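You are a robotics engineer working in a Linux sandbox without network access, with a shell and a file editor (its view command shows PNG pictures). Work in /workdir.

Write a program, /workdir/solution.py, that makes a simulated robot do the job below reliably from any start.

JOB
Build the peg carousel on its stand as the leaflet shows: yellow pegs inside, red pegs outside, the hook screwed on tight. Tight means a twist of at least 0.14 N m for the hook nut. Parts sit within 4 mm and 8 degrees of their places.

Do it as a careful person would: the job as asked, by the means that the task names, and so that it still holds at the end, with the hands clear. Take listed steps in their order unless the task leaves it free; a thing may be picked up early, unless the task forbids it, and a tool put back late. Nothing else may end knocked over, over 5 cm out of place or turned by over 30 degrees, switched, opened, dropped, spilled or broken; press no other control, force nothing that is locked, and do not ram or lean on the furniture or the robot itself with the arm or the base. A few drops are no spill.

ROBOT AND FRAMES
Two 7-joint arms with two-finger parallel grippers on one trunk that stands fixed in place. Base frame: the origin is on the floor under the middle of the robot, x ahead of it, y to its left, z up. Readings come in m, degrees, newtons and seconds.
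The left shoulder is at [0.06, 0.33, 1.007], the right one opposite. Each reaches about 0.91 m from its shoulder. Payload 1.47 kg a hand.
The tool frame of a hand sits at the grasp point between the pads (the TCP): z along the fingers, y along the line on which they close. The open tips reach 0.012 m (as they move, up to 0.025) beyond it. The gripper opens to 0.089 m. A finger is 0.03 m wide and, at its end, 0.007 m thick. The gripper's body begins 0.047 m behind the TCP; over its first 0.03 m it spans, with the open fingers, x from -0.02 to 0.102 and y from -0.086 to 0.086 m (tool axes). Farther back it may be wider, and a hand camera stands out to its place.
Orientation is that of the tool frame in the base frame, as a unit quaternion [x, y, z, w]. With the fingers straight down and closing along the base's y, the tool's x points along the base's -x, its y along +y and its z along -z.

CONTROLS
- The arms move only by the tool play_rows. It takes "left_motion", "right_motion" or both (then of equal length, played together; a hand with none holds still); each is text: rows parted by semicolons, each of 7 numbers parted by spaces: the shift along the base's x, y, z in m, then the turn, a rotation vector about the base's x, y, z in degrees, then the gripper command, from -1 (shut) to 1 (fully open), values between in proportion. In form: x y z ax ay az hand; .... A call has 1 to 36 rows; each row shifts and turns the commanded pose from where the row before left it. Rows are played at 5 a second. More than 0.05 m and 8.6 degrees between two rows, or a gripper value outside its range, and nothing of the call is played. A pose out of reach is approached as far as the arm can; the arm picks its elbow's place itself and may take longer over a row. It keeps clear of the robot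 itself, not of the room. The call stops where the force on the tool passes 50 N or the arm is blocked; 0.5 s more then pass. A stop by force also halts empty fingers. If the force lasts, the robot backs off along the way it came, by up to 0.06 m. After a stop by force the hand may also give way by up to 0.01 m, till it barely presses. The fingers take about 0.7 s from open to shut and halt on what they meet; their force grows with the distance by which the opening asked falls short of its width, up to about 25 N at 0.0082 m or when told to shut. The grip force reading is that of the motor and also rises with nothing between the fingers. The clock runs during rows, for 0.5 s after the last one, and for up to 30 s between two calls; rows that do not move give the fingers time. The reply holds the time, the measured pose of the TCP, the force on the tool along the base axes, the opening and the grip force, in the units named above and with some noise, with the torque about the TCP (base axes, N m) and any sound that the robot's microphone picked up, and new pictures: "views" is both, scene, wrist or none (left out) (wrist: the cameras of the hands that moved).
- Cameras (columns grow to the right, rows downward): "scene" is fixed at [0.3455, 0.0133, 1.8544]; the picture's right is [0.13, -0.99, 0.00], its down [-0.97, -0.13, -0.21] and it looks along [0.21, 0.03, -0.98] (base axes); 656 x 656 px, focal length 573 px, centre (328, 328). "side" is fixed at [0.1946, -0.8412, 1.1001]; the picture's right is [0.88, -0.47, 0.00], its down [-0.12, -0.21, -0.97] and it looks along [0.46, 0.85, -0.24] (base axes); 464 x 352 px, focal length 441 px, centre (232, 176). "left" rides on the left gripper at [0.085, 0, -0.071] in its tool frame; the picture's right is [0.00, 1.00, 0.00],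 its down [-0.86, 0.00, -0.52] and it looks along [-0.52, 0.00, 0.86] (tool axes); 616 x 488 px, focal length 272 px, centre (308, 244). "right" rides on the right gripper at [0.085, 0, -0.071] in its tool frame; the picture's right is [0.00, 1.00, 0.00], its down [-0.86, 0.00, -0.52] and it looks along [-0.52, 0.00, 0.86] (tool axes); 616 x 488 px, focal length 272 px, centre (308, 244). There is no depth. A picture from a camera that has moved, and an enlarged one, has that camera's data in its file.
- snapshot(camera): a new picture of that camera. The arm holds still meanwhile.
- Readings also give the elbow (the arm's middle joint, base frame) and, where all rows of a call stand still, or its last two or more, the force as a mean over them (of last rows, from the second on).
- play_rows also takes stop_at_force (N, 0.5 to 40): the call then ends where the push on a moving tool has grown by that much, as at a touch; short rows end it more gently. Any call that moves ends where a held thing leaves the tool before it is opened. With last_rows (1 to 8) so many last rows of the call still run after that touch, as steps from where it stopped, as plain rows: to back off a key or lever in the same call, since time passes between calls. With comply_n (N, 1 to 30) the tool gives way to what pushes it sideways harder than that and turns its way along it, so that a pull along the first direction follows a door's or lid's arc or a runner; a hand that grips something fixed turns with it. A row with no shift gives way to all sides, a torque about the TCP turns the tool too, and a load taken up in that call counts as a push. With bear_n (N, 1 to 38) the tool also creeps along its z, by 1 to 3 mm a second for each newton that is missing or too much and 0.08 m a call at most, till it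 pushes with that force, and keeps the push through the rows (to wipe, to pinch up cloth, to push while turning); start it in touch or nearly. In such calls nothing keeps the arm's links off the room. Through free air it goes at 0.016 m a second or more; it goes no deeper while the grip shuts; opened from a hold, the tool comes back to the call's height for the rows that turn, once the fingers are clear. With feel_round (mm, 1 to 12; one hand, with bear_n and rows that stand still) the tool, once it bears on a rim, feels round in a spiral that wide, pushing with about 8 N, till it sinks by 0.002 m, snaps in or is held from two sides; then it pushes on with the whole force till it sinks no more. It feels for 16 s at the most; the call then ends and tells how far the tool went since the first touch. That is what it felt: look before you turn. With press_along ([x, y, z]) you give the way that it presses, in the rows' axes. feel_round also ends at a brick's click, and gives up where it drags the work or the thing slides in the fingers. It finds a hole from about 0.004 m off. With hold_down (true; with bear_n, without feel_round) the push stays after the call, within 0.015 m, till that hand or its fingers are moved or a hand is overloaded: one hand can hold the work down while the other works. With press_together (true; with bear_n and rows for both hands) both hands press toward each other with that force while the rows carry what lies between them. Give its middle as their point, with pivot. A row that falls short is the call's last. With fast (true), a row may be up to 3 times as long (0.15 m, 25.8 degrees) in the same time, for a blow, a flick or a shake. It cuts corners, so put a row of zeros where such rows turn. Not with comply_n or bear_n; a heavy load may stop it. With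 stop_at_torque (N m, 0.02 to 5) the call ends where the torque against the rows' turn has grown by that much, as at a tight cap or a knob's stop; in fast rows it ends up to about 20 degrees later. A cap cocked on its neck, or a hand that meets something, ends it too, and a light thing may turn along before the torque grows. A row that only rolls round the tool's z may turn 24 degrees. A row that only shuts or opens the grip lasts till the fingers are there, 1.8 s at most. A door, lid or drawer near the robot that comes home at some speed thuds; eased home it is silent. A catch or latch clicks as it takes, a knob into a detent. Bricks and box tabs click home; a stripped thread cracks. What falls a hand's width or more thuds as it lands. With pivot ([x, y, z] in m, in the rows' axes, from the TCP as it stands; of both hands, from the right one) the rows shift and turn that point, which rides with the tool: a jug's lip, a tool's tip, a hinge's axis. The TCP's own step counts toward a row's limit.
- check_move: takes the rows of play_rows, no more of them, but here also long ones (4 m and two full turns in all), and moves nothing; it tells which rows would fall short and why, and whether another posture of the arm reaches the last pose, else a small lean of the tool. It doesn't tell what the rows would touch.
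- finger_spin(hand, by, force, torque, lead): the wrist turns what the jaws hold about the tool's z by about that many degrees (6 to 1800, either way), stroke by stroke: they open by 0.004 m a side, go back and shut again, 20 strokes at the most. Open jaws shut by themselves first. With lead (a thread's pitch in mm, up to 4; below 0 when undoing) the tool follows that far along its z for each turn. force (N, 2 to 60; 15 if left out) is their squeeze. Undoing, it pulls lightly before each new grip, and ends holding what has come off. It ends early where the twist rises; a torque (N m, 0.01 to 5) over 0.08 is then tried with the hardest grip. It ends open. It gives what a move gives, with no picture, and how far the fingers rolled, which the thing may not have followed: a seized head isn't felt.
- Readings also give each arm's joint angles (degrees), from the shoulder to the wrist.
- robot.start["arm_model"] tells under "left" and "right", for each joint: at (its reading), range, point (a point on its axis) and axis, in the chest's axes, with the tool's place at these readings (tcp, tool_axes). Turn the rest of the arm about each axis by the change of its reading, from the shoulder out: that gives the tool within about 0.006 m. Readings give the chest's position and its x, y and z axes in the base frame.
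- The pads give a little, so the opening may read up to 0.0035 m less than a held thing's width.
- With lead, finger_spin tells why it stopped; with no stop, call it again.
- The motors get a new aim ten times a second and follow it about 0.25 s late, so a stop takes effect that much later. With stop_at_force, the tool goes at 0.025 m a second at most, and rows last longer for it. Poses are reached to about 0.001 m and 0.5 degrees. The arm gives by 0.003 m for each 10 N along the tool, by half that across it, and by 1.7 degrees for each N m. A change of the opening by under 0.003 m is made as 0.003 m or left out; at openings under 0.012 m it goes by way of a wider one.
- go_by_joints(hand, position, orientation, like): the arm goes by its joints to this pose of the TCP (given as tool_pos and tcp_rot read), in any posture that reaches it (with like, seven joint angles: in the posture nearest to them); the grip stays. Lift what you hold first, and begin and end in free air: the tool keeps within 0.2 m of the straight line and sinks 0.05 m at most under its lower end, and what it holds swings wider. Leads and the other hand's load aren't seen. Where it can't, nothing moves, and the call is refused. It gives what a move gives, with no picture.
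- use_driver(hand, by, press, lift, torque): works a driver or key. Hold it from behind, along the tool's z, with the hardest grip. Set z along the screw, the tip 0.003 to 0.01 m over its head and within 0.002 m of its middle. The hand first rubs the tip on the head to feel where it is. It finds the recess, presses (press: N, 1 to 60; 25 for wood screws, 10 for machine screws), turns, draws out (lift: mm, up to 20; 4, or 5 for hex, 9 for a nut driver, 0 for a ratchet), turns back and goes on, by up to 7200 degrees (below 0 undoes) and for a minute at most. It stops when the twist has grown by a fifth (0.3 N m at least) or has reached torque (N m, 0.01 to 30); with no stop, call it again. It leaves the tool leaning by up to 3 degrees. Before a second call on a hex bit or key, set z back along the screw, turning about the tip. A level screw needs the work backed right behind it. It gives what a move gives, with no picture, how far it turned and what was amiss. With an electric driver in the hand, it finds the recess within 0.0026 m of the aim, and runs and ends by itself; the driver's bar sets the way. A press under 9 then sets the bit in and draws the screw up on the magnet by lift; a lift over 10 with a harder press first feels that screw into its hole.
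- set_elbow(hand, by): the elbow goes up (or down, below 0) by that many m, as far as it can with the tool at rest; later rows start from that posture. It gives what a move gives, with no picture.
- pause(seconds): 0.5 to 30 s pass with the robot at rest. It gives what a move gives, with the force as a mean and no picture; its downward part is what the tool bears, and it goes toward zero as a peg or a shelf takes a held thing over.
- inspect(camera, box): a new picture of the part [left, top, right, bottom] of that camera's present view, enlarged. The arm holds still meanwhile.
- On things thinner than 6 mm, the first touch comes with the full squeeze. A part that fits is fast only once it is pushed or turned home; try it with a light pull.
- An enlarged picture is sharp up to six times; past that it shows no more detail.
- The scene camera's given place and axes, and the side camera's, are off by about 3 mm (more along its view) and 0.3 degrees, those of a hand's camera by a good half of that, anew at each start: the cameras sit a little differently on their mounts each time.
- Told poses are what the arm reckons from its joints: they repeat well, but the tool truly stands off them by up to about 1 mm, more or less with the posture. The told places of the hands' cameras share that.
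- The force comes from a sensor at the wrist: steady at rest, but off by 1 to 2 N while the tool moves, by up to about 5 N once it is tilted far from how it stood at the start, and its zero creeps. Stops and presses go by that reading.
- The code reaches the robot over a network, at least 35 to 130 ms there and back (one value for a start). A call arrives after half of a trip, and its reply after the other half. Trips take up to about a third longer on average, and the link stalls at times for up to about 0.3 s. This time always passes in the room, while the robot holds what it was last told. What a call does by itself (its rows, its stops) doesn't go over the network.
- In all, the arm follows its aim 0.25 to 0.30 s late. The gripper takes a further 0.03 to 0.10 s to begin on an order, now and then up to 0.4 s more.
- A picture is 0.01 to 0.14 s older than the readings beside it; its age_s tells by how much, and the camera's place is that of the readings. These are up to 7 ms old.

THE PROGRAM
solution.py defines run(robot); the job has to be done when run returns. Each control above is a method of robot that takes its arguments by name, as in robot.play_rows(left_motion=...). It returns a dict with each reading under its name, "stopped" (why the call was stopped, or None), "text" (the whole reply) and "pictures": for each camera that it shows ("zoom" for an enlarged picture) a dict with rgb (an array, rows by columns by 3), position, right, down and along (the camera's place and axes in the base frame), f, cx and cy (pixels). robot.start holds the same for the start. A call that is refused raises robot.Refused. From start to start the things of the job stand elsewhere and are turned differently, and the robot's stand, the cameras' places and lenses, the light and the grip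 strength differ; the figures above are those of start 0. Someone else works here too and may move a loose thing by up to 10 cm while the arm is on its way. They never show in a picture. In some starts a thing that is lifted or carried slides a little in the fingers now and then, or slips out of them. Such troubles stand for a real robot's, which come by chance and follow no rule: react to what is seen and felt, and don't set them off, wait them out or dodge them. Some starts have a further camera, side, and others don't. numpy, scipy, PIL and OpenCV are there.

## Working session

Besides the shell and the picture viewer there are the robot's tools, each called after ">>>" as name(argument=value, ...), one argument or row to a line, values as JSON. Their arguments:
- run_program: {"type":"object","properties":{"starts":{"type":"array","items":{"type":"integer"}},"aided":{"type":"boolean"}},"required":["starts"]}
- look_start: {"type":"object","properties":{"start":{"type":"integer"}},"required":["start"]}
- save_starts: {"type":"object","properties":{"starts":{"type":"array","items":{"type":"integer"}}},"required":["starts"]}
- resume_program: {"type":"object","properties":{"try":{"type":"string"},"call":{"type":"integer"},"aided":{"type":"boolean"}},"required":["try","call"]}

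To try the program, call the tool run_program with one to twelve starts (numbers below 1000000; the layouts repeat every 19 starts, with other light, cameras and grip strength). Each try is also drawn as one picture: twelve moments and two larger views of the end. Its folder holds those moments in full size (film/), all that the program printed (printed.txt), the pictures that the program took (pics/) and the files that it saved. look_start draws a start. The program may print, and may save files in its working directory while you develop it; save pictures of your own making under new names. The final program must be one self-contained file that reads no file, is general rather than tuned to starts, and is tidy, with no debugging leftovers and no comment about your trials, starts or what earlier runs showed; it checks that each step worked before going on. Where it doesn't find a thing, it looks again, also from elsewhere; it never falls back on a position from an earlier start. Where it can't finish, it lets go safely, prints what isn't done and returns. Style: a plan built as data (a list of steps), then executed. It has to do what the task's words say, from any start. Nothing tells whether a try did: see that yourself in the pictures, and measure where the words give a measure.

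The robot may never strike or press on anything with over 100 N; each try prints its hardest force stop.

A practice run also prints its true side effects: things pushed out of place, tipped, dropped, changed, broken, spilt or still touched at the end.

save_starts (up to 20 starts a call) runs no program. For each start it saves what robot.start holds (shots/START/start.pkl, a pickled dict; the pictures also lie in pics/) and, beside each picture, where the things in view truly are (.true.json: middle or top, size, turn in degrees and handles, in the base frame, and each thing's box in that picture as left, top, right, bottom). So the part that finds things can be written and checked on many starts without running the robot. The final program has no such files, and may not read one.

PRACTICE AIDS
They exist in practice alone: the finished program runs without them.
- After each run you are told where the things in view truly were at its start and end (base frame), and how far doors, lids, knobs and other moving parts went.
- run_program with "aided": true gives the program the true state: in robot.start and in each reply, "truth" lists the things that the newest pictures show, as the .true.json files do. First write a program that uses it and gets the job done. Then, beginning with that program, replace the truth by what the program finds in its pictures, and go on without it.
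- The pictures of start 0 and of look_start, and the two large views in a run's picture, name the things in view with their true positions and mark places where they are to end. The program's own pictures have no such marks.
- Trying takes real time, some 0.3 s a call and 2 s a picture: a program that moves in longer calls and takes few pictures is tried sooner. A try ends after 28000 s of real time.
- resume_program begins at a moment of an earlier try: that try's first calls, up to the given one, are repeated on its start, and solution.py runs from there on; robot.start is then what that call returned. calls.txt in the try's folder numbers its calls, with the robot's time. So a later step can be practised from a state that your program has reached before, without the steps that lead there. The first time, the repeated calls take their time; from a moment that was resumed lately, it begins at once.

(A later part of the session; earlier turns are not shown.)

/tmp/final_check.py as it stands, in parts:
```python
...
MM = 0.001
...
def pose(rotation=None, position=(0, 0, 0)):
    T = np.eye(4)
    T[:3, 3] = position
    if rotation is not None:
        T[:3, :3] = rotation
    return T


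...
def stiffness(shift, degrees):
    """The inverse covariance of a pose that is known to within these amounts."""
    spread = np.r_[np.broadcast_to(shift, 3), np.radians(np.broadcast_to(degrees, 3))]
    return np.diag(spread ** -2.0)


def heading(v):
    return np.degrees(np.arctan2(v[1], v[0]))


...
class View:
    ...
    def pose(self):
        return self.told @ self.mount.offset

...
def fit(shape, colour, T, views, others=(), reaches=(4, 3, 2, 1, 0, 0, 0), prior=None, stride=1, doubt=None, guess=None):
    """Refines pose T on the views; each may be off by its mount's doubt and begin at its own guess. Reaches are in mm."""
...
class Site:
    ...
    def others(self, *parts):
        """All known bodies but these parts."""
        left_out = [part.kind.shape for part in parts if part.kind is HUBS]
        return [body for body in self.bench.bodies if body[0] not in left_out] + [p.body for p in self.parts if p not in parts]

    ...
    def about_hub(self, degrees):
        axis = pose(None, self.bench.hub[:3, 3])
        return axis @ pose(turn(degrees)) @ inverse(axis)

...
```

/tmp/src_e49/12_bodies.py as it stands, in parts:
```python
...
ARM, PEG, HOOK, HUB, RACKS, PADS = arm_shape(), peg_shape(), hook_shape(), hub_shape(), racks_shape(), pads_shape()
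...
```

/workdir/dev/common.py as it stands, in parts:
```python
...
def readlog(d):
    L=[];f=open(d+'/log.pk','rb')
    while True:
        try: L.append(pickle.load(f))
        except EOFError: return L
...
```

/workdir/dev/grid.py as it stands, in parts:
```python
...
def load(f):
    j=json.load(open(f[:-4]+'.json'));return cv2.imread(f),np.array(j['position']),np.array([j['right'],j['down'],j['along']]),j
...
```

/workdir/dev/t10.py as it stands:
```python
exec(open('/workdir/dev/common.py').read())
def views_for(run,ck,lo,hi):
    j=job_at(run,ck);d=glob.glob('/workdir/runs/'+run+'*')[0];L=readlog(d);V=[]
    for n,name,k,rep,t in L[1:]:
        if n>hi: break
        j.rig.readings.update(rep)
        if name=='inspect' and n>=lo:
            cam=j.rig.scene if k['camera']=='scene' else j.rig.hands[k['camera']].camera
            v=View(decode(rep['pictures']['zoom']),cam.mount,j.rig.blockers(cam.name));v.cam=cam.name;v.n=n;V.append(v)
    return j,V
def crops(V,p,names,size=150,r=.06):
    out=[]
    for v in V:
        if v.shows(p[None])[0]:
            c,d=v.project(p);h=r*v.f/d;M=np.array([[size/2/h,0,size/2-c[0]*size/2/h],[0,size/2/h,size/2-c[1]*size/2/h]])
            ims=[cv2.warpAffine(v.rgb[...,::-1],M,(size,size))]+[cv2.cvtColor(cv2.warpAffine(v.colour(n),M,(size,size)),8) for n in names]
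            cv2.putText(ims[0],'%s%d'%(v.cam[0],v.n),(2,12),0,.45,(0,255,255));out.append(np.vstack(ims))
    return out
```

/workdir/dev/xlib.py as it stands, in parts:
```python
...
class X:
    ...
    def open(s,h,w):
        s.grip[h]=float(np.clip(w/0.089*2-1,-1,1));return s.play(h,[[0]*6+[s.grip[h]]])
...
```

>>> run_program(
  starts=[141,142,143,144,145,146,147,148],
  aided=false,
)

```text
start 141: the program ran to its end; ended at 1458 s after 761 calls; force stops 0; side effects: none; picture: runs/047_start141/film.png
truly, at the start (base frame, m): carousel arm middle [0.574, 0.352, 0.778], turned -28.0 degrees; hanging peg middle [0.467, -0.304, 0.779], turned -83.0 degrees; hanging peg middle [0.668, -0.33, 0.779], turned 95.0 degrees; carousel arm middle [0.722, 0.325, 0.756], turned 162.0 degrees; hanging peg middle [0.473, -0.175, 0.779], turned 167.0 degrees; hanging peg middle [0.712, -0.243, 0.779], turned -99.0 degrees; carousel arm middle [0.496, 0.329, 0.756], turned -90.0 degrees; hanging peg middle [0.676, -0.417, 0.779], turned 165.0 degrees; hanging peg middle [0.611, -0.184, 0.779], turned -33.0 degrees; carousel arm middle [0.625, 0.258, 0.768], turned 0.0 degrees; hanging peg middle [0.465, -0.228, 0.779], turned 30.0 degrees; hanging peg middle [0.503, -0.422, 0.779], turned 28.0 degrees; carousel arm middle [0.506, 0.22, 0.756], turned -173.0 degrees; hanging peg middle [0.709, -0.053, 0.779], turned 50.0 degrees; hanging peg middle [0.71, -0.306, 0.779], turned 37.0 degrees; carousel arm middle [0.605, 0.127, 0.756], turned -114.0 degrees
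truly, at the end (base frame, m): carousel arm middle [0.634, 0.065, 0.815], turned 87.0 degrees; hanging peg middle [0.565, 0.031, 0.811], turned 152.0 degrees; hanging peg middle [0.637, 0.113, 0.811], turned -92.0 degrees; carousel arm middle [0.697, 0.024, 0.815], turned 26.0 degrees; hanging peg middle [0.698, 0.024, 0.811], turned -153.0 degrees; hanging peg middle [0.52, -0.063, 0.811], turned 27.0 degrees; carousel arm middle [0.567, 0.03, 0.815], turned 149.0 degrees; hanging peg middle [0.562, -0.043, 0.811], turned -156.0 degrees; hanging peg middle [0.74, 0.045, 0.811], turned 25.0 degrees; carousel arm middle [0.563, -0.042, 0.815], turned -154.0 degrees; hanging peg middle [0.634, 0.067, 0.811], turned 88.0 degrees; hanging peg middle [0.732, -0.077, 0.811], turned -34.0 degrees; carousel arm middle [0.626, -0.084, 0.815], turned -93.0 degrees; hanging peg middle [0.626, -0.086, 0.811], turned -92.0 degrees; hanging peg middle [0.526, 0.055, 0.811], turned 151.0 degrees; carousel arm middle [0.692, -0.051, 0.815], turned -34.0 degrees
Setback: the yellow peg slipped out of the fingers.
Setback: the hook slipped out of the fingers.
Setback: the yellow peg slipped out of the fingers.
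The carousel is built.
real 2395 s, cpu 188 s, calls 762

start 142: the program ran to its end; ended at 1350 s after 709 calls; force stops 0; side effects: none; picture: runs/047_start142/film.png
truly, at the start (base frame, m): carousel arm middle [0.597, 0.335, 0.77], turned 135.0 degrees; hanging peg middle [0.741, -0.277, 0.779], turned 14.0 degrees; hanging peg middle [0.733, -0.229, 0.779], turned -30.0 degrees; carousel arm middle [0.731, 0.346, 0.754], turned -1.0 degrees; hanging peg middle [0.666, -0.126, 0.779], turned -102.0 degrees; hanging peg middle [0.678, -0.44, 0.779], turned -94.0 degrees; carousel arm middle [0.499, 0.282, 0.756], turned 120.0 degrees; hanging peg middle [0.488, -0.36, 0.779], turned 47.0 degrees; hanging peg middle [0.614, -0.132, 0.779], turned 42.0 degrees; carousel arm middle [0.625, 0.258, 0.768], turned 0.0 degrees; hanging peg middle [0.479, -0.247, 0.779], turned 134.0 degrees; hanging peg middle [0.449, -0.301, 0.779], turned 31.0 degrees; carousel arm middle [0.625, 0.214, 0.768], turned 0.0 degrees; hanging peg middle [0.702, -0.17, 0.779], turned 35.0 degrees; hanging peg middle [0.681, -0.36, 0.779], turned 76.0 degrees; carousel arm middle [0.557, 0.142, 0.756], turned 133.0 degrees
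truly, at the end (base frame, m): carousel arm middle [0.692, -0.051, 0.814], turned -33.0 degrees; hanging peg middle [0.694, -0.052, 0.811], turned -33.0 degrees; hanging peg middle [0.634, 0.112, 0.81], turned 88.0 degrees; carousel arm middle [0.625, -0.084, 0.814], turned -93.0 degrees; hanging peg middle [0.562, -0.045, 0.811], turned -149.0 degrees; hanging peg middle [0.623, -0.132, 0.811], turned -95.0 degrees; carousel arm middle [0.567, 0.031, 0.814], turned 147.0 degrees; hanging peg middle [0.566, 0.032, 0.811], turned 147.0 degrees; hanging peg middle [0.739, 0.046, 0.81], turned -149.0 degrees; carousel arm middle [0.633, 0.065, 0.814], turned 88.0 degrees; hanging peg middle [0.698, 0.025, 0.811], turned -152.0 degrees; hanging peg middle [0.732, -0.077, 0.81], turned 146.0 degrees; carousel arm middle [0.564, -0.044, 0.814], turned -153.0 degrees; hanging peg middle [0.633, 0.067, 0.811], turned 89.0 degrees; hanging peg middle [0.521, -0.066, 0.81], turned 27.0 degrees; carousel arm middle [0.696, 0.024, 0.814], turned 27.0 degrees
Setback: the red peg slipped out of the fingers.
The carousel is built.
real 2213 s, cpu 163 s, calls 710

start 143: the program ran to its end; ended at 1388 s after 710 calls; force stops 0; side effects: none; picture: runs/047_start143/film.png
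truly, at the start (base frame, m): carousel arm middle [0.608, 0.424, 0.752], turned 110.0 degrees; hanging peg middle [0.564, -0.354, 0.779], turned 88.0 degrees; hanging peg middle [0.57, -0.455, 0.77], turned -91.0 degrees; carousel arm middle [0.633, 0.295, 0.78], turned 172.0 degrees; hanging peg middle [0.659, 0.123, 0.779], turned 166.0 degrees; hanging peg middle [0.479, -0.295, 0.779], turned -79.0 degrees; carousel arm middle [0.5, 0.231, 0.756], turned 40.0 degrees; hanging peg middle [0.682, -0.43, 0.779], turned -162.0 degrees; hanging peg middle [0.517, 0.003, 0.779], turned 126.0 degrees; carousel arm middle [0.625, 0.258, 0.768], turned 0.0 degrees; hanging peg middle [0.454, -0.362, 0.779], turned 3.0 degrees; hanging peg middle [0.536, -0.403, 0.779], turned -140.0 degrees; carousel arm middle [0.625, 0.214, 0.768], turned 0.0 degrees; hanging peg middle [0.493, -0.161, 0.779], turned -3.0 degrees; hanging peg middle [0.729, -0.282, 0.779], turned -148.0 degrees; carousel arm middle [0.555, 0.108, 0.756], turned 97.0 degrees
truly, at the end (base frame, m): carousel arm middle [0.624, -0.084, 0.815], turned -94.0 degrees; hanging peg middle [0.567, 0.032, 0.811], turned 148.0 degrees; hanging peg middle [0.638, 0.112, 0.811], turned -89.0 degrees; carousel arm middle [0.563, -0.042, 0.815], turned -154.0 degrees; hanging peg middle [0.561, -0.043, 0.811], turned -155.0 degrees; hanging peg middle [0.739, 0.045, 0.811], turned 31.0 degrees; carousel arm middle [0.696, 0.023, 0.815], turned 27.0 degrees; hanging peg middle [0.693, -0.053, 0.811], turned 142.0 degrees; hanging peg middle [0.52, -0.063, 0.811], turned 28.0 degrees; carousel arm middle [0.635, 0.064, 0.815], turned 86.0 degrees; hanging peg middle [0.635, 0.066, 0.811], turned -94.0 degrees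; hanging peg middle [0.528, 0.058, 0.811], turned -33.0 degrees; carousel arm middle [0.691, -0.052, 0.815], turned -34.0 degrees; hanging peg middle [0.698, 0.024, 0.811], turned 29.0 degrees; hanging peg middle [0.731, -0.079, 0.811], turned 144.0 degrees; carousel arm middle [0.568, 0.031, 0.815], turned 146.0 degrees
The carousel is built.
real 2310 s, cpu 173 s, calls 711

start 144: the program ran to its end; ended at 1294 s after 691 calls; force stops 0; side effects: none; picture: runs/047_start144/film.png
truly, at the start (base frame, m): carousel arm middle [0.575, 0.44, 0.768], turned 0.0 degrees; hanging peg middle [0.419, -0.18, 0.779], turned 6.0 degrees; hanging peg middle [0.525, -0.354, 0.779], turned -43.0 degrees; carousel arm middle [0.475, 0.419, 0.756], turned -103.0 degrees; hanging peg middle [0.419, 0.138, 0.779], turned -9.0 degrees; hanging peg middle [0.464, -0.345, 0.779], turned 7.0 degrees; carousel arm middle [0.676, 0.314, 0.756], turned 84.0 degrees; hanging peg middle [0.673, -0.3, 0.779], turned 47.0 degrees; hanging peg middle [0.691, -0.125, 0.779], turned 156.0 degrees; carousel arm middle [0.575, 0.308, 0.768], turned 0.0 degrees; hanging peg middle [0.388, -0.24, 0.77], turned -78.0 degrees; hanging peg middle [0.593, -0.339, 0.779], turned 14.0 degrees; carousel arm middle [0.575, 0.264, 0.768], turned 0.0 degrees; hanging peg middle [0.558, -0.028, 0.779], turned -70.0 degrees; hanging peg middle [0.501, -0.259, 0.779], turned -180.0 degrees; carousel arm middle [0.585, 0.179, 0.756], turned -59.0 degrees
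truly, at the end (base frame, m): carousel arm middle [0.642, -0.001, 0.815], turned -33.0 degrees; hanging peg middle [0.644, -0.002, 0.811], turned -31.0 degrees; hanging peg middle [0.682, -0.027, 0.811], turned 147.0 degrees; carousel arm middle [0.577, -0.035, 0.815], turned -93.0 degrees; hanging peg middle [0.517, 0.082, 0.811], turned -33.0 degrees; hanging peg middle [0.478, 0.108, 0.811], turned 146.0 degrees; carousel arm middle [0.646, 0.073, 0.815], turned 27.0 degrees; hanging peg middle [0.577, -0.037, 0.811], turned -93.0 degrees; hanging peg middle [0.689, 0.095, 0.811], turned -153.0 degrees; carousel arm middle [0.585, 0.114, 0.815], turned 86.0 degrees; hanging peg middle [0.585, 0.116, 0.811], turned -92.0 degrees; hanging peg middle [0.575, -0.082, 0.811], turned -94.0 degrees; carousel arm middle [0.513, 0.007, 0.815], turned -153.0 degrees; hanging peg middle [0.648, 0.074, 0.811], turned -153.0 degrees; hanging peg middle [0.471, -0.015, 0.811], turned 27.0 degrees; carousel arm middle [0.518, 0.081, 0.815], turned 146.0 degrees
The carousel is built.
real 2117 s, cpu 164 s, calls 692

start 145: the program ran to its end; ended at 1316 s after 665 calls; force stops 0; side effects: none; picture: runs/047_start145/film.png
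truly, at the start (base frame, m): carousel arm middle [0.629, 0.482, 0.752], turned 75.0 degrees; hanging peg middle [0.617, -0.343, 0.779], turned 97.0 degrees; hanging peg middle [0.47, -0.376, 0.779], turned 145.0 degrees; carousel arm middle [0.575, 0.396, 0.768], turned 0.0 degrees; hanging peg middle [0.413, 0.01, 0.779], turned -27.0 degrees; hanging peg middle [0.528, -0.381, 0.779], turned -96.0 degrees; carousel arm middle [0.575, 0.352, 0.768], turned 0.0 degrees; hanging peg middle [0.663, -0.267, 0.779], turned -30.0 degrees; hanging peg middle [0.563, -0.07, 0.779], turned 144.0 degrees; carousel arm middle [0.665, 0.283, 0.756], turned -91.0 degrees; hanging peg middle [0.42, -0.338, 0.779], turned 71.0 degrees; hanging peg middle [0.492, -0.332, 0.779], turned -164.0 degrees; carousel arm middle [0.453, 0.369, 0.756], turned 58.0 degrees; hanging peg middle [0.553, -0.035, 0.779], turned -17.0 degrees; hanging peg middle [0.438, -0.193, 0.779], turned 94.0 degrees; carousel arm middle [0.517, 0.179, 0.756], turned 151.0 degrees
truly, at the end (base frame, m): carousel arm middle [0.581, 0.115, 0.815], turned 89.0 degrees; hanging peg middle [0.646, 0.077, 0.811], turned 28.0 degrees; hanging peg middle [0.582, 0.163, 0.811], turned 89.0 degrees; carousel arm middle [0.643, 0.001, 0.815], turned -32.0 degrees; hanging peg middle [0.512, 0.004, 0.811], turned -152.0 degrees; hanging peg middle [0.475, 0.103, 0.811], turned -31.0 degrees; carousel arm middle [0.514, 0.005, 0.815], turned -152.0 degrees; hanging peg middle [0.514, 0.079, 0.811], turned 148.0 degrees; hanging peg middle [0.576, -0.082, 0.811], turned -87.0 degrees; carousel arm middle [0.645, 0.076, 0.815], turned 29.0 degrees; hanging peg middle [0.644, 0.0, 0.811], turned 146.0 degrees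; hanging peg middle [0.683, -0.024, 0.811], turned 148.0 degrees; carousel arm middle [0.577, -0.034, 0.815], turned -92.0 degrees; hanging peg middle [0.581, 0.116, 0.811], turned 94.0 degrees; hanging peg middle [0.471, -0.017, 0.811], turned 30.0 degrees; carousel arm middle [0.516, 0.078, 0.815], turned 149.0 degrees
The carousel is built.
real 2208 s, cpu 171 s, calls 666

start 146: the program ran to its end; ended at 1322 s after 680 calls; force stops 0; side effects: none; picture: runs/047_start146/film.png
truly, at the start (base frame, m): carousel arm middle [0.722, 0.384, 0.752], turned 31.0 degrees; hanging peg middle [0.507, -0.449, 0.779], turned 58.0 degrees; hanging peg middle [0.547, -0.441, 0.779], turned -164.0 degrees; carousel arm middle [0.675, 0.296, 0.768], turned 0.0 degrees; hanging peg middle [0.755, -0.066, 0.779], turned -84.0 degrees; hanging peg middle [0.762, -0.415, 0.779], turned 93.0 degrees; carousel arm middle [0.675, 0.252, 0.768], turned 0.0 degrees; hanging peg middle [0.741, -0.352, 0.779], turned -157.0 degrees; hanging peg middle [0.544, -0.029, 0.779], turned -38.0 degrees; carousel arm middle [0.79, 0.219, 0.756], turned 76.0 degrees; hanging peg middle [0.608, -0.495, 0.779], turned -139.0 degrees; hanging peg middle [0.52, -0.28, 0.779], turned -53.0 degrees; carousel arm middle [0.639, 0.152, 0.771], turned -140.0 degrees; hanging peg middle [0.714, -0.265, 0.779], turned -59.0 degrees; hanging peg middle [0.665, -0.433, 0.779], turned -119.0 degrees; carousel arm middle [0.618, 0.067, 0.756], turned 152.0 degrees
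truly, at the end (base frame, m): carousel arm middle [0.743, -0.1, 0.815], turned -33.0 degrees; hanging peg middle [0.744, -0.101, 0.811], turned 146.0 degrees; hanging peg middle [0.578, 0.008, 0.811], turned -37.0 degrees; carousel arm middle [0.685, 0.015, 0.815], turned 86.0 degrees; hanging peg middle [0.676, -0.136, 0.811], turned 85.0 degrees; hanging peg middle [0.688, 0.062, 0.811], turned -93.0 degrees; carousel arm middle [0.618, -0.019, 0.815], turned 147.0 degrees; hanging peg middle [0.685, 0.016, 0.811], turned -94.0 degrees; hanging peg middle [0.789, -0.005, 0.811], turned 26.0 degrees; carousel arm middle [0.615, -0.094, 0.815], turned -152.0 degrees; hanging peg middle [0.616, -0.018, 0.811], turned -34.0 degrees; hanging peg middle [0.572, -0.117, 0.811], turned 29.0 degrees; carousel arm middle [0.676, -0.134, 0.815], turned -94.0 degrees; hanging peg middle [0.748, -0.025, 0.811], turned 29.0 degrees; hanging peg middle [0.783, -0.126, 0.811], turned 147.0 degrees; carousel arm middle [0.747, -0.026, 0.815], turned 27.0 degrees
Setback: the arm seems to have another side up.
Setback: the fingers have no room at the arm.
The carousel is built.
real 2209 s, cpu 165 s, calls 681

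start 147: the program ran to its end; ended at 1458 s after 755 calls; force stops 0; side effects: none; picture: runs/047_start147/film.png
truly, at the start (base frame, m): carousel arm middle [0.707, 0.478, 0.751], turned -156.0 degrees; hanging peg middle [0.772, -0.182, 0.779], turned 40.0 degrees; hanging peg middle [0.766, -0.237, 0.779], turned 66.0 degrees; carousel arm middle [0.675, 0.396, 0.768], turned 0.0 degrees; hanging peg middle [0.539, -0.155, 0.779], turned 9.0 degrees; hanging peg middle [0.62, -0.211, 0.774], turned 99.0 degrees; carousel arm middle [0.562, 0.274, 0.756], turned 84.0 degrees; hanging peg middle [0.727, -0.342, 0.779], turned -135.0 degrees; hanging peg middle [0.751, 0.073, 0.779], turned -143.0 degrees; carousel arm middle [0.542, 0.414, 0.756], turned 131.0 degrees; hanging peg middle [0.726, -0.253, 0.779], turned -55.0 degrees; hanging peg middle [0.541, -0.352, 0.779], turned -67.0 degrees; carousel arm middle [0.68, 0.33, 0.771], turned -6.0 degrees; hanging peg middle [0.676, -0.016, 0.779], turned -178.0 degrees; hanging peg middle [0.605, -0.338, 0.779], turned -49.0 degrees; carousel arm middle [0.611, 0.172, 0.756], turned -100.0 degrees
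truly, at the end (base frame, m): carousel arm middle [0.746, 0.074, 0.814], turned 27.0 degrees; hanging peg middle [0.675, -0.037, 0.811], turned 84.0 degrees; hanging peg middle [0.789, 0.096, 0.811], turned 29.0 degrees; carousel arm middle [0.742, -0.001, 0.814], turned -34.0 degrees; hanging peg middle [0.744, -0.002, 0.811], turned -37.0 degrees; hanging peg middle [0.672, -0.083, 0.811], turned -88.0 degrees; carousel arm middle [0.675, -0.035, 0.814], turned -94.0 degrees; hanging peg middle [0.616, 0.081, 0.811], turned 148.0 degrees; hanging peg middle [0.782, -0.028, 0.81], turned 149.0 degrees; carousel arm middle [0.618, 0.08, 0.814], turned 147.0 degrees; hanging peg middle [0.684, 0.116, 0.811], turned 90.0 degrees; hanging peg middle [0.686, 0.162, 0.81], turned -95.0 degrees; carousel arm middle [0.613, 0.007, 0.814], turned -154.0 degrees; hanging peg middle [0.612, 0.006, 0.811], turned 25.0 degrees; hanging peg middle [0.57, -0.014, 0.81], turned 27.0 degrees; carousel arm middle [0.684, 0.114, 0.814], turned 87.0 degrees
The carousel is built.
real 2358 s, cpu 180 s, calls 756

start 148: the program ran to its end; ended at 1357 s after 670 calls; force stops 0; side effects: none; picture: runs/047_start148/film.png
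truly, at the start (base frame, m): carousel arm middle [0.62, 0.377, 0.752], turned 25.0 degrees; hanging peg middle [0.441, -0.384, 0.779], turned 0.0 degrees; hanging peg middle [0.409, -0.419, 0.779], turned 23.0 degrees; carousel arm middle [0.449, 0.226, 0.756], turned -136.0 degrees; hanging peg middle [0.458, -0.066, 0.779], turned 61.0 degrees; hanging peg middle [0.619, -0.343, 0.779], turned -95.0 degrees; carousel arm middle [0.669, 0.244, 0.756], turned -151.0 degrees; hanging peg middle [0.598, -0.464, 0.779], turned 105.0 degrees; hanging peg middle [0.677, -0.243, 0.779], turned 12.0 degrees; carousel arm middle [0.475, 0.362, 0.752], turned 105.0 degrees; hanging peg middle [0.417, -0.31, 0.779], turned -137.0 degrees; hanging peg middle [0.505, -0.436, 0.779], turned -31.0 degrees; carousel arm middle [0.575, 0.164, 0.768], turned 0.0 degrees; hanging peg middle [0.646, -0.077, 0.779], turned 179.0 degrees; hanging peg middle [0.632, -0.303, 0.779], turned -24.0 degrees; carousel arm middle [0.504, 0.046, 0.756], turned -112.0 degrees
truly, at the end (base frame, m): carousel arm middle [0.513, -0.093, 0.815], turned -153.0 degrees; hanging peg middle [0.516, -0.019, 0.811], turned 142.0 degrees; hanging peg middle [0.571, -0.182, 0.811], turned -94.0 degrees; carousel arm middle [0.517, -0.02, 0.815], turned 147.0 degrees; hanging peg middle [0.649, -0.028, 0.811], turned -155.0 degrees; hanging peg middle [0.47, -0.115, 0.811], turned 27.0 degrees; carousel arm middle [0.647, -0.029, 0.815], turned 24.0 degrees; hanging peg middle [0.584, 0.016, 0.811], turned 88.0 degrees; hanging peg middle [0.587, 0.062, 0.811], turned -92.0 degrees; carousel arm middle [0.642, -0.101, 0.815], turned -34.0 degrees; hanging peg middle [0.643, -0.102, 0.811], turned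 148.0 degrees; hanging peg middle [0.682, -0.127, 0.811], turned 146.0 degrees; carousel arm middle [0.584, 0.014, 0.815], turned 87.0 degrees; hanging peg middle [0.512, -0.094, 0.811], turned -154.0 degrees; hanging peg middle [0.691, -0.009, 0.811], turned 26.0 degrees; carousel arm middle [0.575, -0.134, 0.815], turned -94.0 degrees
The carousel is built.
real 2286 s, cpu 161 s, calls 671
```

```bash
cd /workdir && cat src/12_bodies.py && cat > dev/t33.py <<'EOF'
exec(open('/workdir/dev/t10.py').read())
# yaw of each seated arm in the scene pictures, stage by stage
for run in sys.argv[1:]:
    d=glob.glob('/workdir/runs/'+run)[0];run=os.path.basename(d);L=readlog(d)
    cks=sorted(int(os.path.basename(f)[:-3]) for f in glob.glob(d+'/ck/*'));tags={c:pickle.load(open(d+'/ck/%d.pk'%c,'rb'))['tag'] for c in cks}
    sc=[n for n,name,k,rep,t in L[1:] if name=='inspect' and k['camera']=='scene']
    groups=np.split(sc,np.flatnonzero(np.diff(sc)>1)+1);print(run)
    for g in groups[1:]:
        ck=min([c for c in cks if c>=g[-1]],default=cks[-1]);j,V=views_for(run,ck,g[0],g[-1])
        if sum(bool(s.part) for s in j.arm_seats)<3: continue
        out=[]
        for k,s in enumerate(j.arm_seats):
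            if not s.part: out.append(np.nan);continue
            fs=[fit(ARM,'blue',j.about_hub(y)@s.pose,V,j.others(s.part),(4,3,2,1,0,0,0),stiffness((3*MM,3*MM,.5*MM),(.3,.3,4))) for y in (-3,0,3)]
            f=max(fs,key=lambda f:f.score);out.append((heading(f.pose[:,0])-60*k+0)%60 if f.score>.3 else np.nan)
        out=np.array(out);print('  ',g[0],'seated',sum(bool(s.part) for s in j.seats),out.round(1),'res',(out-np.nanmean(out)).round(1))
EOF
python dev/t33.py 047_start148 047_start141 045_start124 046_start133 046_start137 045_start132
```

```text
def finger_tip(opening):
    """How far the fingertips reach beyond the TCP at this opening, both in mm."""
    return np.sqrt(57.7 ** 2 - (opening / 2 - 8) ** 2) - 32.7


@lru_cache(None)
def gripper_shape(opening, whole=True):
    """The gripper in its tool frame at an opening in whole mm; if not whole, only what its camera sees."""
    out = min(50, 86 - opening / 2)
    linkage = [(x, y, z) for x in (-8, 8) for y, z in ((4, -45), (17, -45), (30, -60), (out, -72), (out, -105), (4, -105))]
    finger = [box((-15, 15), (0, 7), (-38, 0)), box((-8, 8), (1, 13), (-45, -12)), box((-14, 14), (0, 17), (-51, -37)),
              np.array(linkage, float)]
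    pieces = [(piece + (0, opening / 2, finger_tip(opening))) * (1, side, 1) for piece in finger for side in (1, -1)]
    pieces.append(np.vstack([box((-20, 29), (-50, 50), [-45]), box((-37, 37), (-50, 50), [-150])]))
    if whole:
        pieces += [box((-57, -30), (-18, 18), (-124, -79)), box((72, 112), (-22, 22), (-104, -60)),
                   np.vstack([box((75, 95), (-12, 12), [-85]), box([30], (-12, 12), (-135, -105))]),
                   lathe([(44, -150), (56, -290)], 8)]
    return Shape(pieces, 4.0)


def pads_shape():
    """The ends of the wide open fingers, as the hand's camera sees them."""
    shape = Shape([box((-14, 16), (44.45 * side, 51 * side), (-26, 10)) for side in (1, -1)], 1.0)
    shape.edges = tuple(column[shape.edges[0][:, 2] > -0.01] for column in shape.edges)
    return shape


def racks_shape(rails=(10.5, 291.5, 29.5, 128.0, 6.1, 25.5), blocks=(-28.0, -268.0, 58.2, 95.3, 13.0, 19.5)):
    """The two rails for the arms and the three blocks for the pegs, from the middle of the mat's top."""
    return Shape([box((x + k * apart - half, x + k * apart + half), (y - long, y + long), (0, high))
                  for (x, y, apart, long, half, high), ks in ((rails, (-1, 1)), (blocks, (-1, 0, 1))) for k in ks], 2.5)


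def hub_face(points):
    """Which points, in the hub's frame, are on its top face and not in a slot."""
    angle = (np.arctan2(points[:, 1], points[:, 0]) + np.pi / 6) % (np.pi / 3) - np.pi / 6
    out, beside = np.hypot(points[:, 0], points[:, 1]) / MM * (np.cos(angle), abs(np.sin(angle)))
    return (np.hypot(out, beside) < 34) & ((abs(out - 22) > 6.4) | (beside > 4.9))


ARM, PEG, HOOK, HUB, RACKS, PADS = arm_shape(), peg_shape(), hook_shape(), hub_shape(), racks_shape(), pads_shape()
HUB_FACE = hub_face, (0.045, 0.045)
BARE_MAT = lambda points: (MAT.distance(points - UP * MM) < 0) & (RACKS.distance(points + UP * MM) > 0), (0.19, 0.47)
SLOTS = [pose(turn(a), turn(a)[:, 0] * 0.022) for a in range(0, 360, 60)]
STAR = Shape([carry(slot, hull.points) / MM for slot in SLOTS for hull in ARM.hulls], 3.0)
MAT_HALF, MAT_THICK, HUB_HEIGHT = np.array([0.165, 0.440]), 0.009, 0.069
MAT = Shape([box((-165, 165), (-440, 440), (-9, 0))], 3.0)
MAT.cloud = MAT.edges[0]
LEAFLET = Shape([[(x, y, z) for x, z in ((175, -9), (323, 248), (327, -9)) for y in (-212, 212)]], 7.0)
TABLE = box((-207, 375), (-510, 510), [-9]) * MM
047_start148
   135 seated 3 [30. nan 30. nan 30. nan] res [-0.   nan -0.   nan  0.1  nan]
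   198 seated 6 [31.  31.  31.  31.  31.2 31.4] res [-0.1 -0.1 -0.1 -0.1  0.1  0.3]
   321 seated 7 [26.8 25.6 26.5 25.7 25.5 25.8] res [ 0.9 -0.4  0.5 -0.3 -0.5 -0.2]
   486 seated 13 [25.5 26.9 28.7 26.4 26.8 28.2] res [-1.6 -0.2  1.6 -0.7 -0.3  1.1]
   670 seated 19 [24.7 27.  27.6 26.7 26.1 26.7] res [-1.8  0.6  1.1  0.3 -0.4  0.2]
047_start141
   196 seated 3 [29.8  nan 29.3  nan 29.6  nan] res [ 0.3  nan -0.3  nan -0.   nan]
   265 seated 6 [29.5 29.1 29.  29.  29.3 29.5] res [ 0.3 -0.1 -0.3 -0.2  0.   0.2]
   355 seated 7 [26.2 25.  25.4 25.5 25.2 25.4] res [ 0.8 -0.5 -0.   0.  -0.2 -0. ]
   403 seated 8 [26.7 25.4 26.  26.1 25.9 26. ] res [ 0.7 -0.6 -0.   0.1 -0.1  0. ]
   576 seated 13 [25.4 26.1 28.  26.1 26.4 25.6] res [-0.8 -0.2  1.7 -0.2  0.1 -0.7]
   761 seated 19 [26.4 26.8 28.5 25.8 26.7 26.3] res [-0.3  0.   1.8 -0.9 -0.1 -0.5]
045_start124
   178 seated 3 [30.4  nan 30.6  nan 29.7  nan] res [ 0.2  nan  0.4  nan -0.5  nan]
   235 seated 4 [30.4 30.7 30.6  nan 29.7  nan] res [ 0.   0.4  0.2  nan -0.7  nan]
   317 seated 6 [32.2 32.5 32.3 31.8 31.5 31.9] res [ 0.2  0.5  0.3 -0.3 -0.6 -0.1]
   416 seated 7 [26.5 25.6 26.4 26.1 25.8 25.9] res [ 0.5 -0.4  0.3  0.  -0.2 -0.1]
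   599 seated 13 [29.4 30.3 33.3 29.6 29.5 31.3] res [-1.1 -0.2  2.7 -1.  -1.1  0.7]
   775 seated 19 [29.6 30.  31.8 27.4 28.7 31.7] res [-0.2  0.1  1.9 -2.5 -1.2  1.9]
046_start133
   165 seated 3 [29.8  nan 29.4  nan 28.9  nan] res [ 0.4  nan  0.   nan -0.5  nan]
   228 seated 6 [29.8 29.9 29.5 28.9 28.9 29.4] res [ 0.4  0.5  0.  -0.5 -0.5 -0. ]
   323 seated 7 [26.4 26.  25.5 25.4 25.3 25.3] res [ 0.8  0.4 -0.1 -0.2 -0.4 -0.3]
   492 seated 13 [26.4 27.3 26.2 26.1 25.1 25.3] res [ 0.3  1.2  0.1  0.  -1.  -0.7]
   669 seated 19 [26.8 27.7 26.7 25.9 25.1 25.4] res [ 0.5  1.5  0.5 -0.3 -1.2 -0.9]
046_start137
   236 seated 3 [30.5  nan 30.6  nan 29.8  nan] res [ 0.2  nan  0.3  nan -0.5  nan]
   310 seated 6 [30.4 30.7 30.5 29.9 29.6 30.1] res [ 0.2  0.5  0.3 -0.3 -0.6 -0.1]
   431 seated 7 [25.8 25.1 25.5 25.5 25.1 25.1] res [ 0.4 -0.2  0.1  0.1 -0.2 -0.2]
   607 seated 13 [26.  25.4 25.6 24.9 25.6 27.5] res [ 0.1 -0.4 -0.2 -0.9 -0.3  1.6]
   792 seated 19 [25.  25.6 25.7 25.5 24.9 27. ] res [-0.6 -0.1  0.1 -0.1 -0.7  1.4]
045_start132
   120 seated 3 [30.3  nan 30.1  nan 29.8  nan] res [ 0.3  nan  0.   nan -0.3  nan]
   208 seated 6 [30.2 30.3 29.9 29.5 29.6 29.9] res [ 0.2  0.4  0.  -0.4 -0.3  0. ]
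   306 seated 7 [26.2 25.2 25.2 25.7 25.  25.5] res [ 0.7 -0.2 -0.3  0.3 -0.4  0. ]
   470 seated 13 [26.  26.7 26.9 24.8 25.7 27.5] res [-0.2  0.4  0.7 -1.4 -0.5  1.2]
   642 seated 19 [27.1 28.7 30.1 27.7 27.5 28.1] res [-1.1  0.5  1.9 -0.5 -0.7 -0.1]
```

```bash
cd /workdir && ls && ls src dev | head -150 && ls runs | tail -12 && wc -l src/*
```

```text
bak
dev
pics
runs
shots
solution.py
src
start0
dev:
armstat.py
build.sh
col.pkl
common.py
d2.sh
diag.sh
dimfit.py
dims0.py
dims1.py
dims2.py
dry.py
e37.py
e38.py
e39.py
e40.py
e41.py
e42.py
e43.py
e44.py
e45.py
e46.py
e47.py
e48.py
e49.py
e50.py
e51.py
e52.py
e53.py
e54.py
final.py
fits.py
grid.py
hook.py
hubs.pkl
kin0.py
m0.png
m1.png
m2.png
mont.py
o1.txt
o2.txt
ortho_all.py
p0.pkl
p1.pkl
pc.py
pick.py
pk.py
sub.py
t10.py
t11.py
t12.py
t13.py
t14.py
t15.py
t16.py
t17.py
t18.py
t19.py
t20.py
t21.py
t22.py
t23.py
t24.py
t25.py
t26.py
t27.py
t28.py
t29.py
t30.py
t31.py
t32.py
t33.py
t5.py
t6.py
t7.py
t8.py
t9.py
t_cal.py
t_cal2.py
t_cmd.py
t_dbg.py
t_dbg2.py
t_dbg3.py
t_hook.py
t_hookdim.py
t_hub.py
t_kin.py
t_pair.py
t_plan.py
t_plan2.py
t_star.py
x1.py
x10.py
x11.py
x12.py
x13.py
x14.py
x2.py
x3.py
x4.py
x5.py
x6.py
x7.py
x8.py
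x9.py
xlib.py
xs.py
xt.py

src:
00_base.py
10_shapes.py
12_bodies.py
20_vision.py
30_kinematics.py
40_clutter.py
50_robot.py
60_bench.py
62_kinds.py
64_survey.py
66_planner.py
70_site.py
80_job.py
90_run.py
046_start137
046_start138
046_start139
046_start140
047_start141
047_start142
047_start143
047_start144
047_start145
047_start146
047_start147
047_start148
   126 src/00_base.py
   158 src/10_shapes.py
    53 src/12_bodies.py
   317 src/20_vision.py
    77 src/30_kinematics.py
    59 src/40_clutter.py
   252 src/50_robot.py
    78 src/60_bench.py
   129 src/62_kinds.py
   177 src/64_survey.py
   282 src/66_planner.py
   240 src/70_site.py
   614 src/80_job.py
    39 src/90_run.py
  2601 total
```

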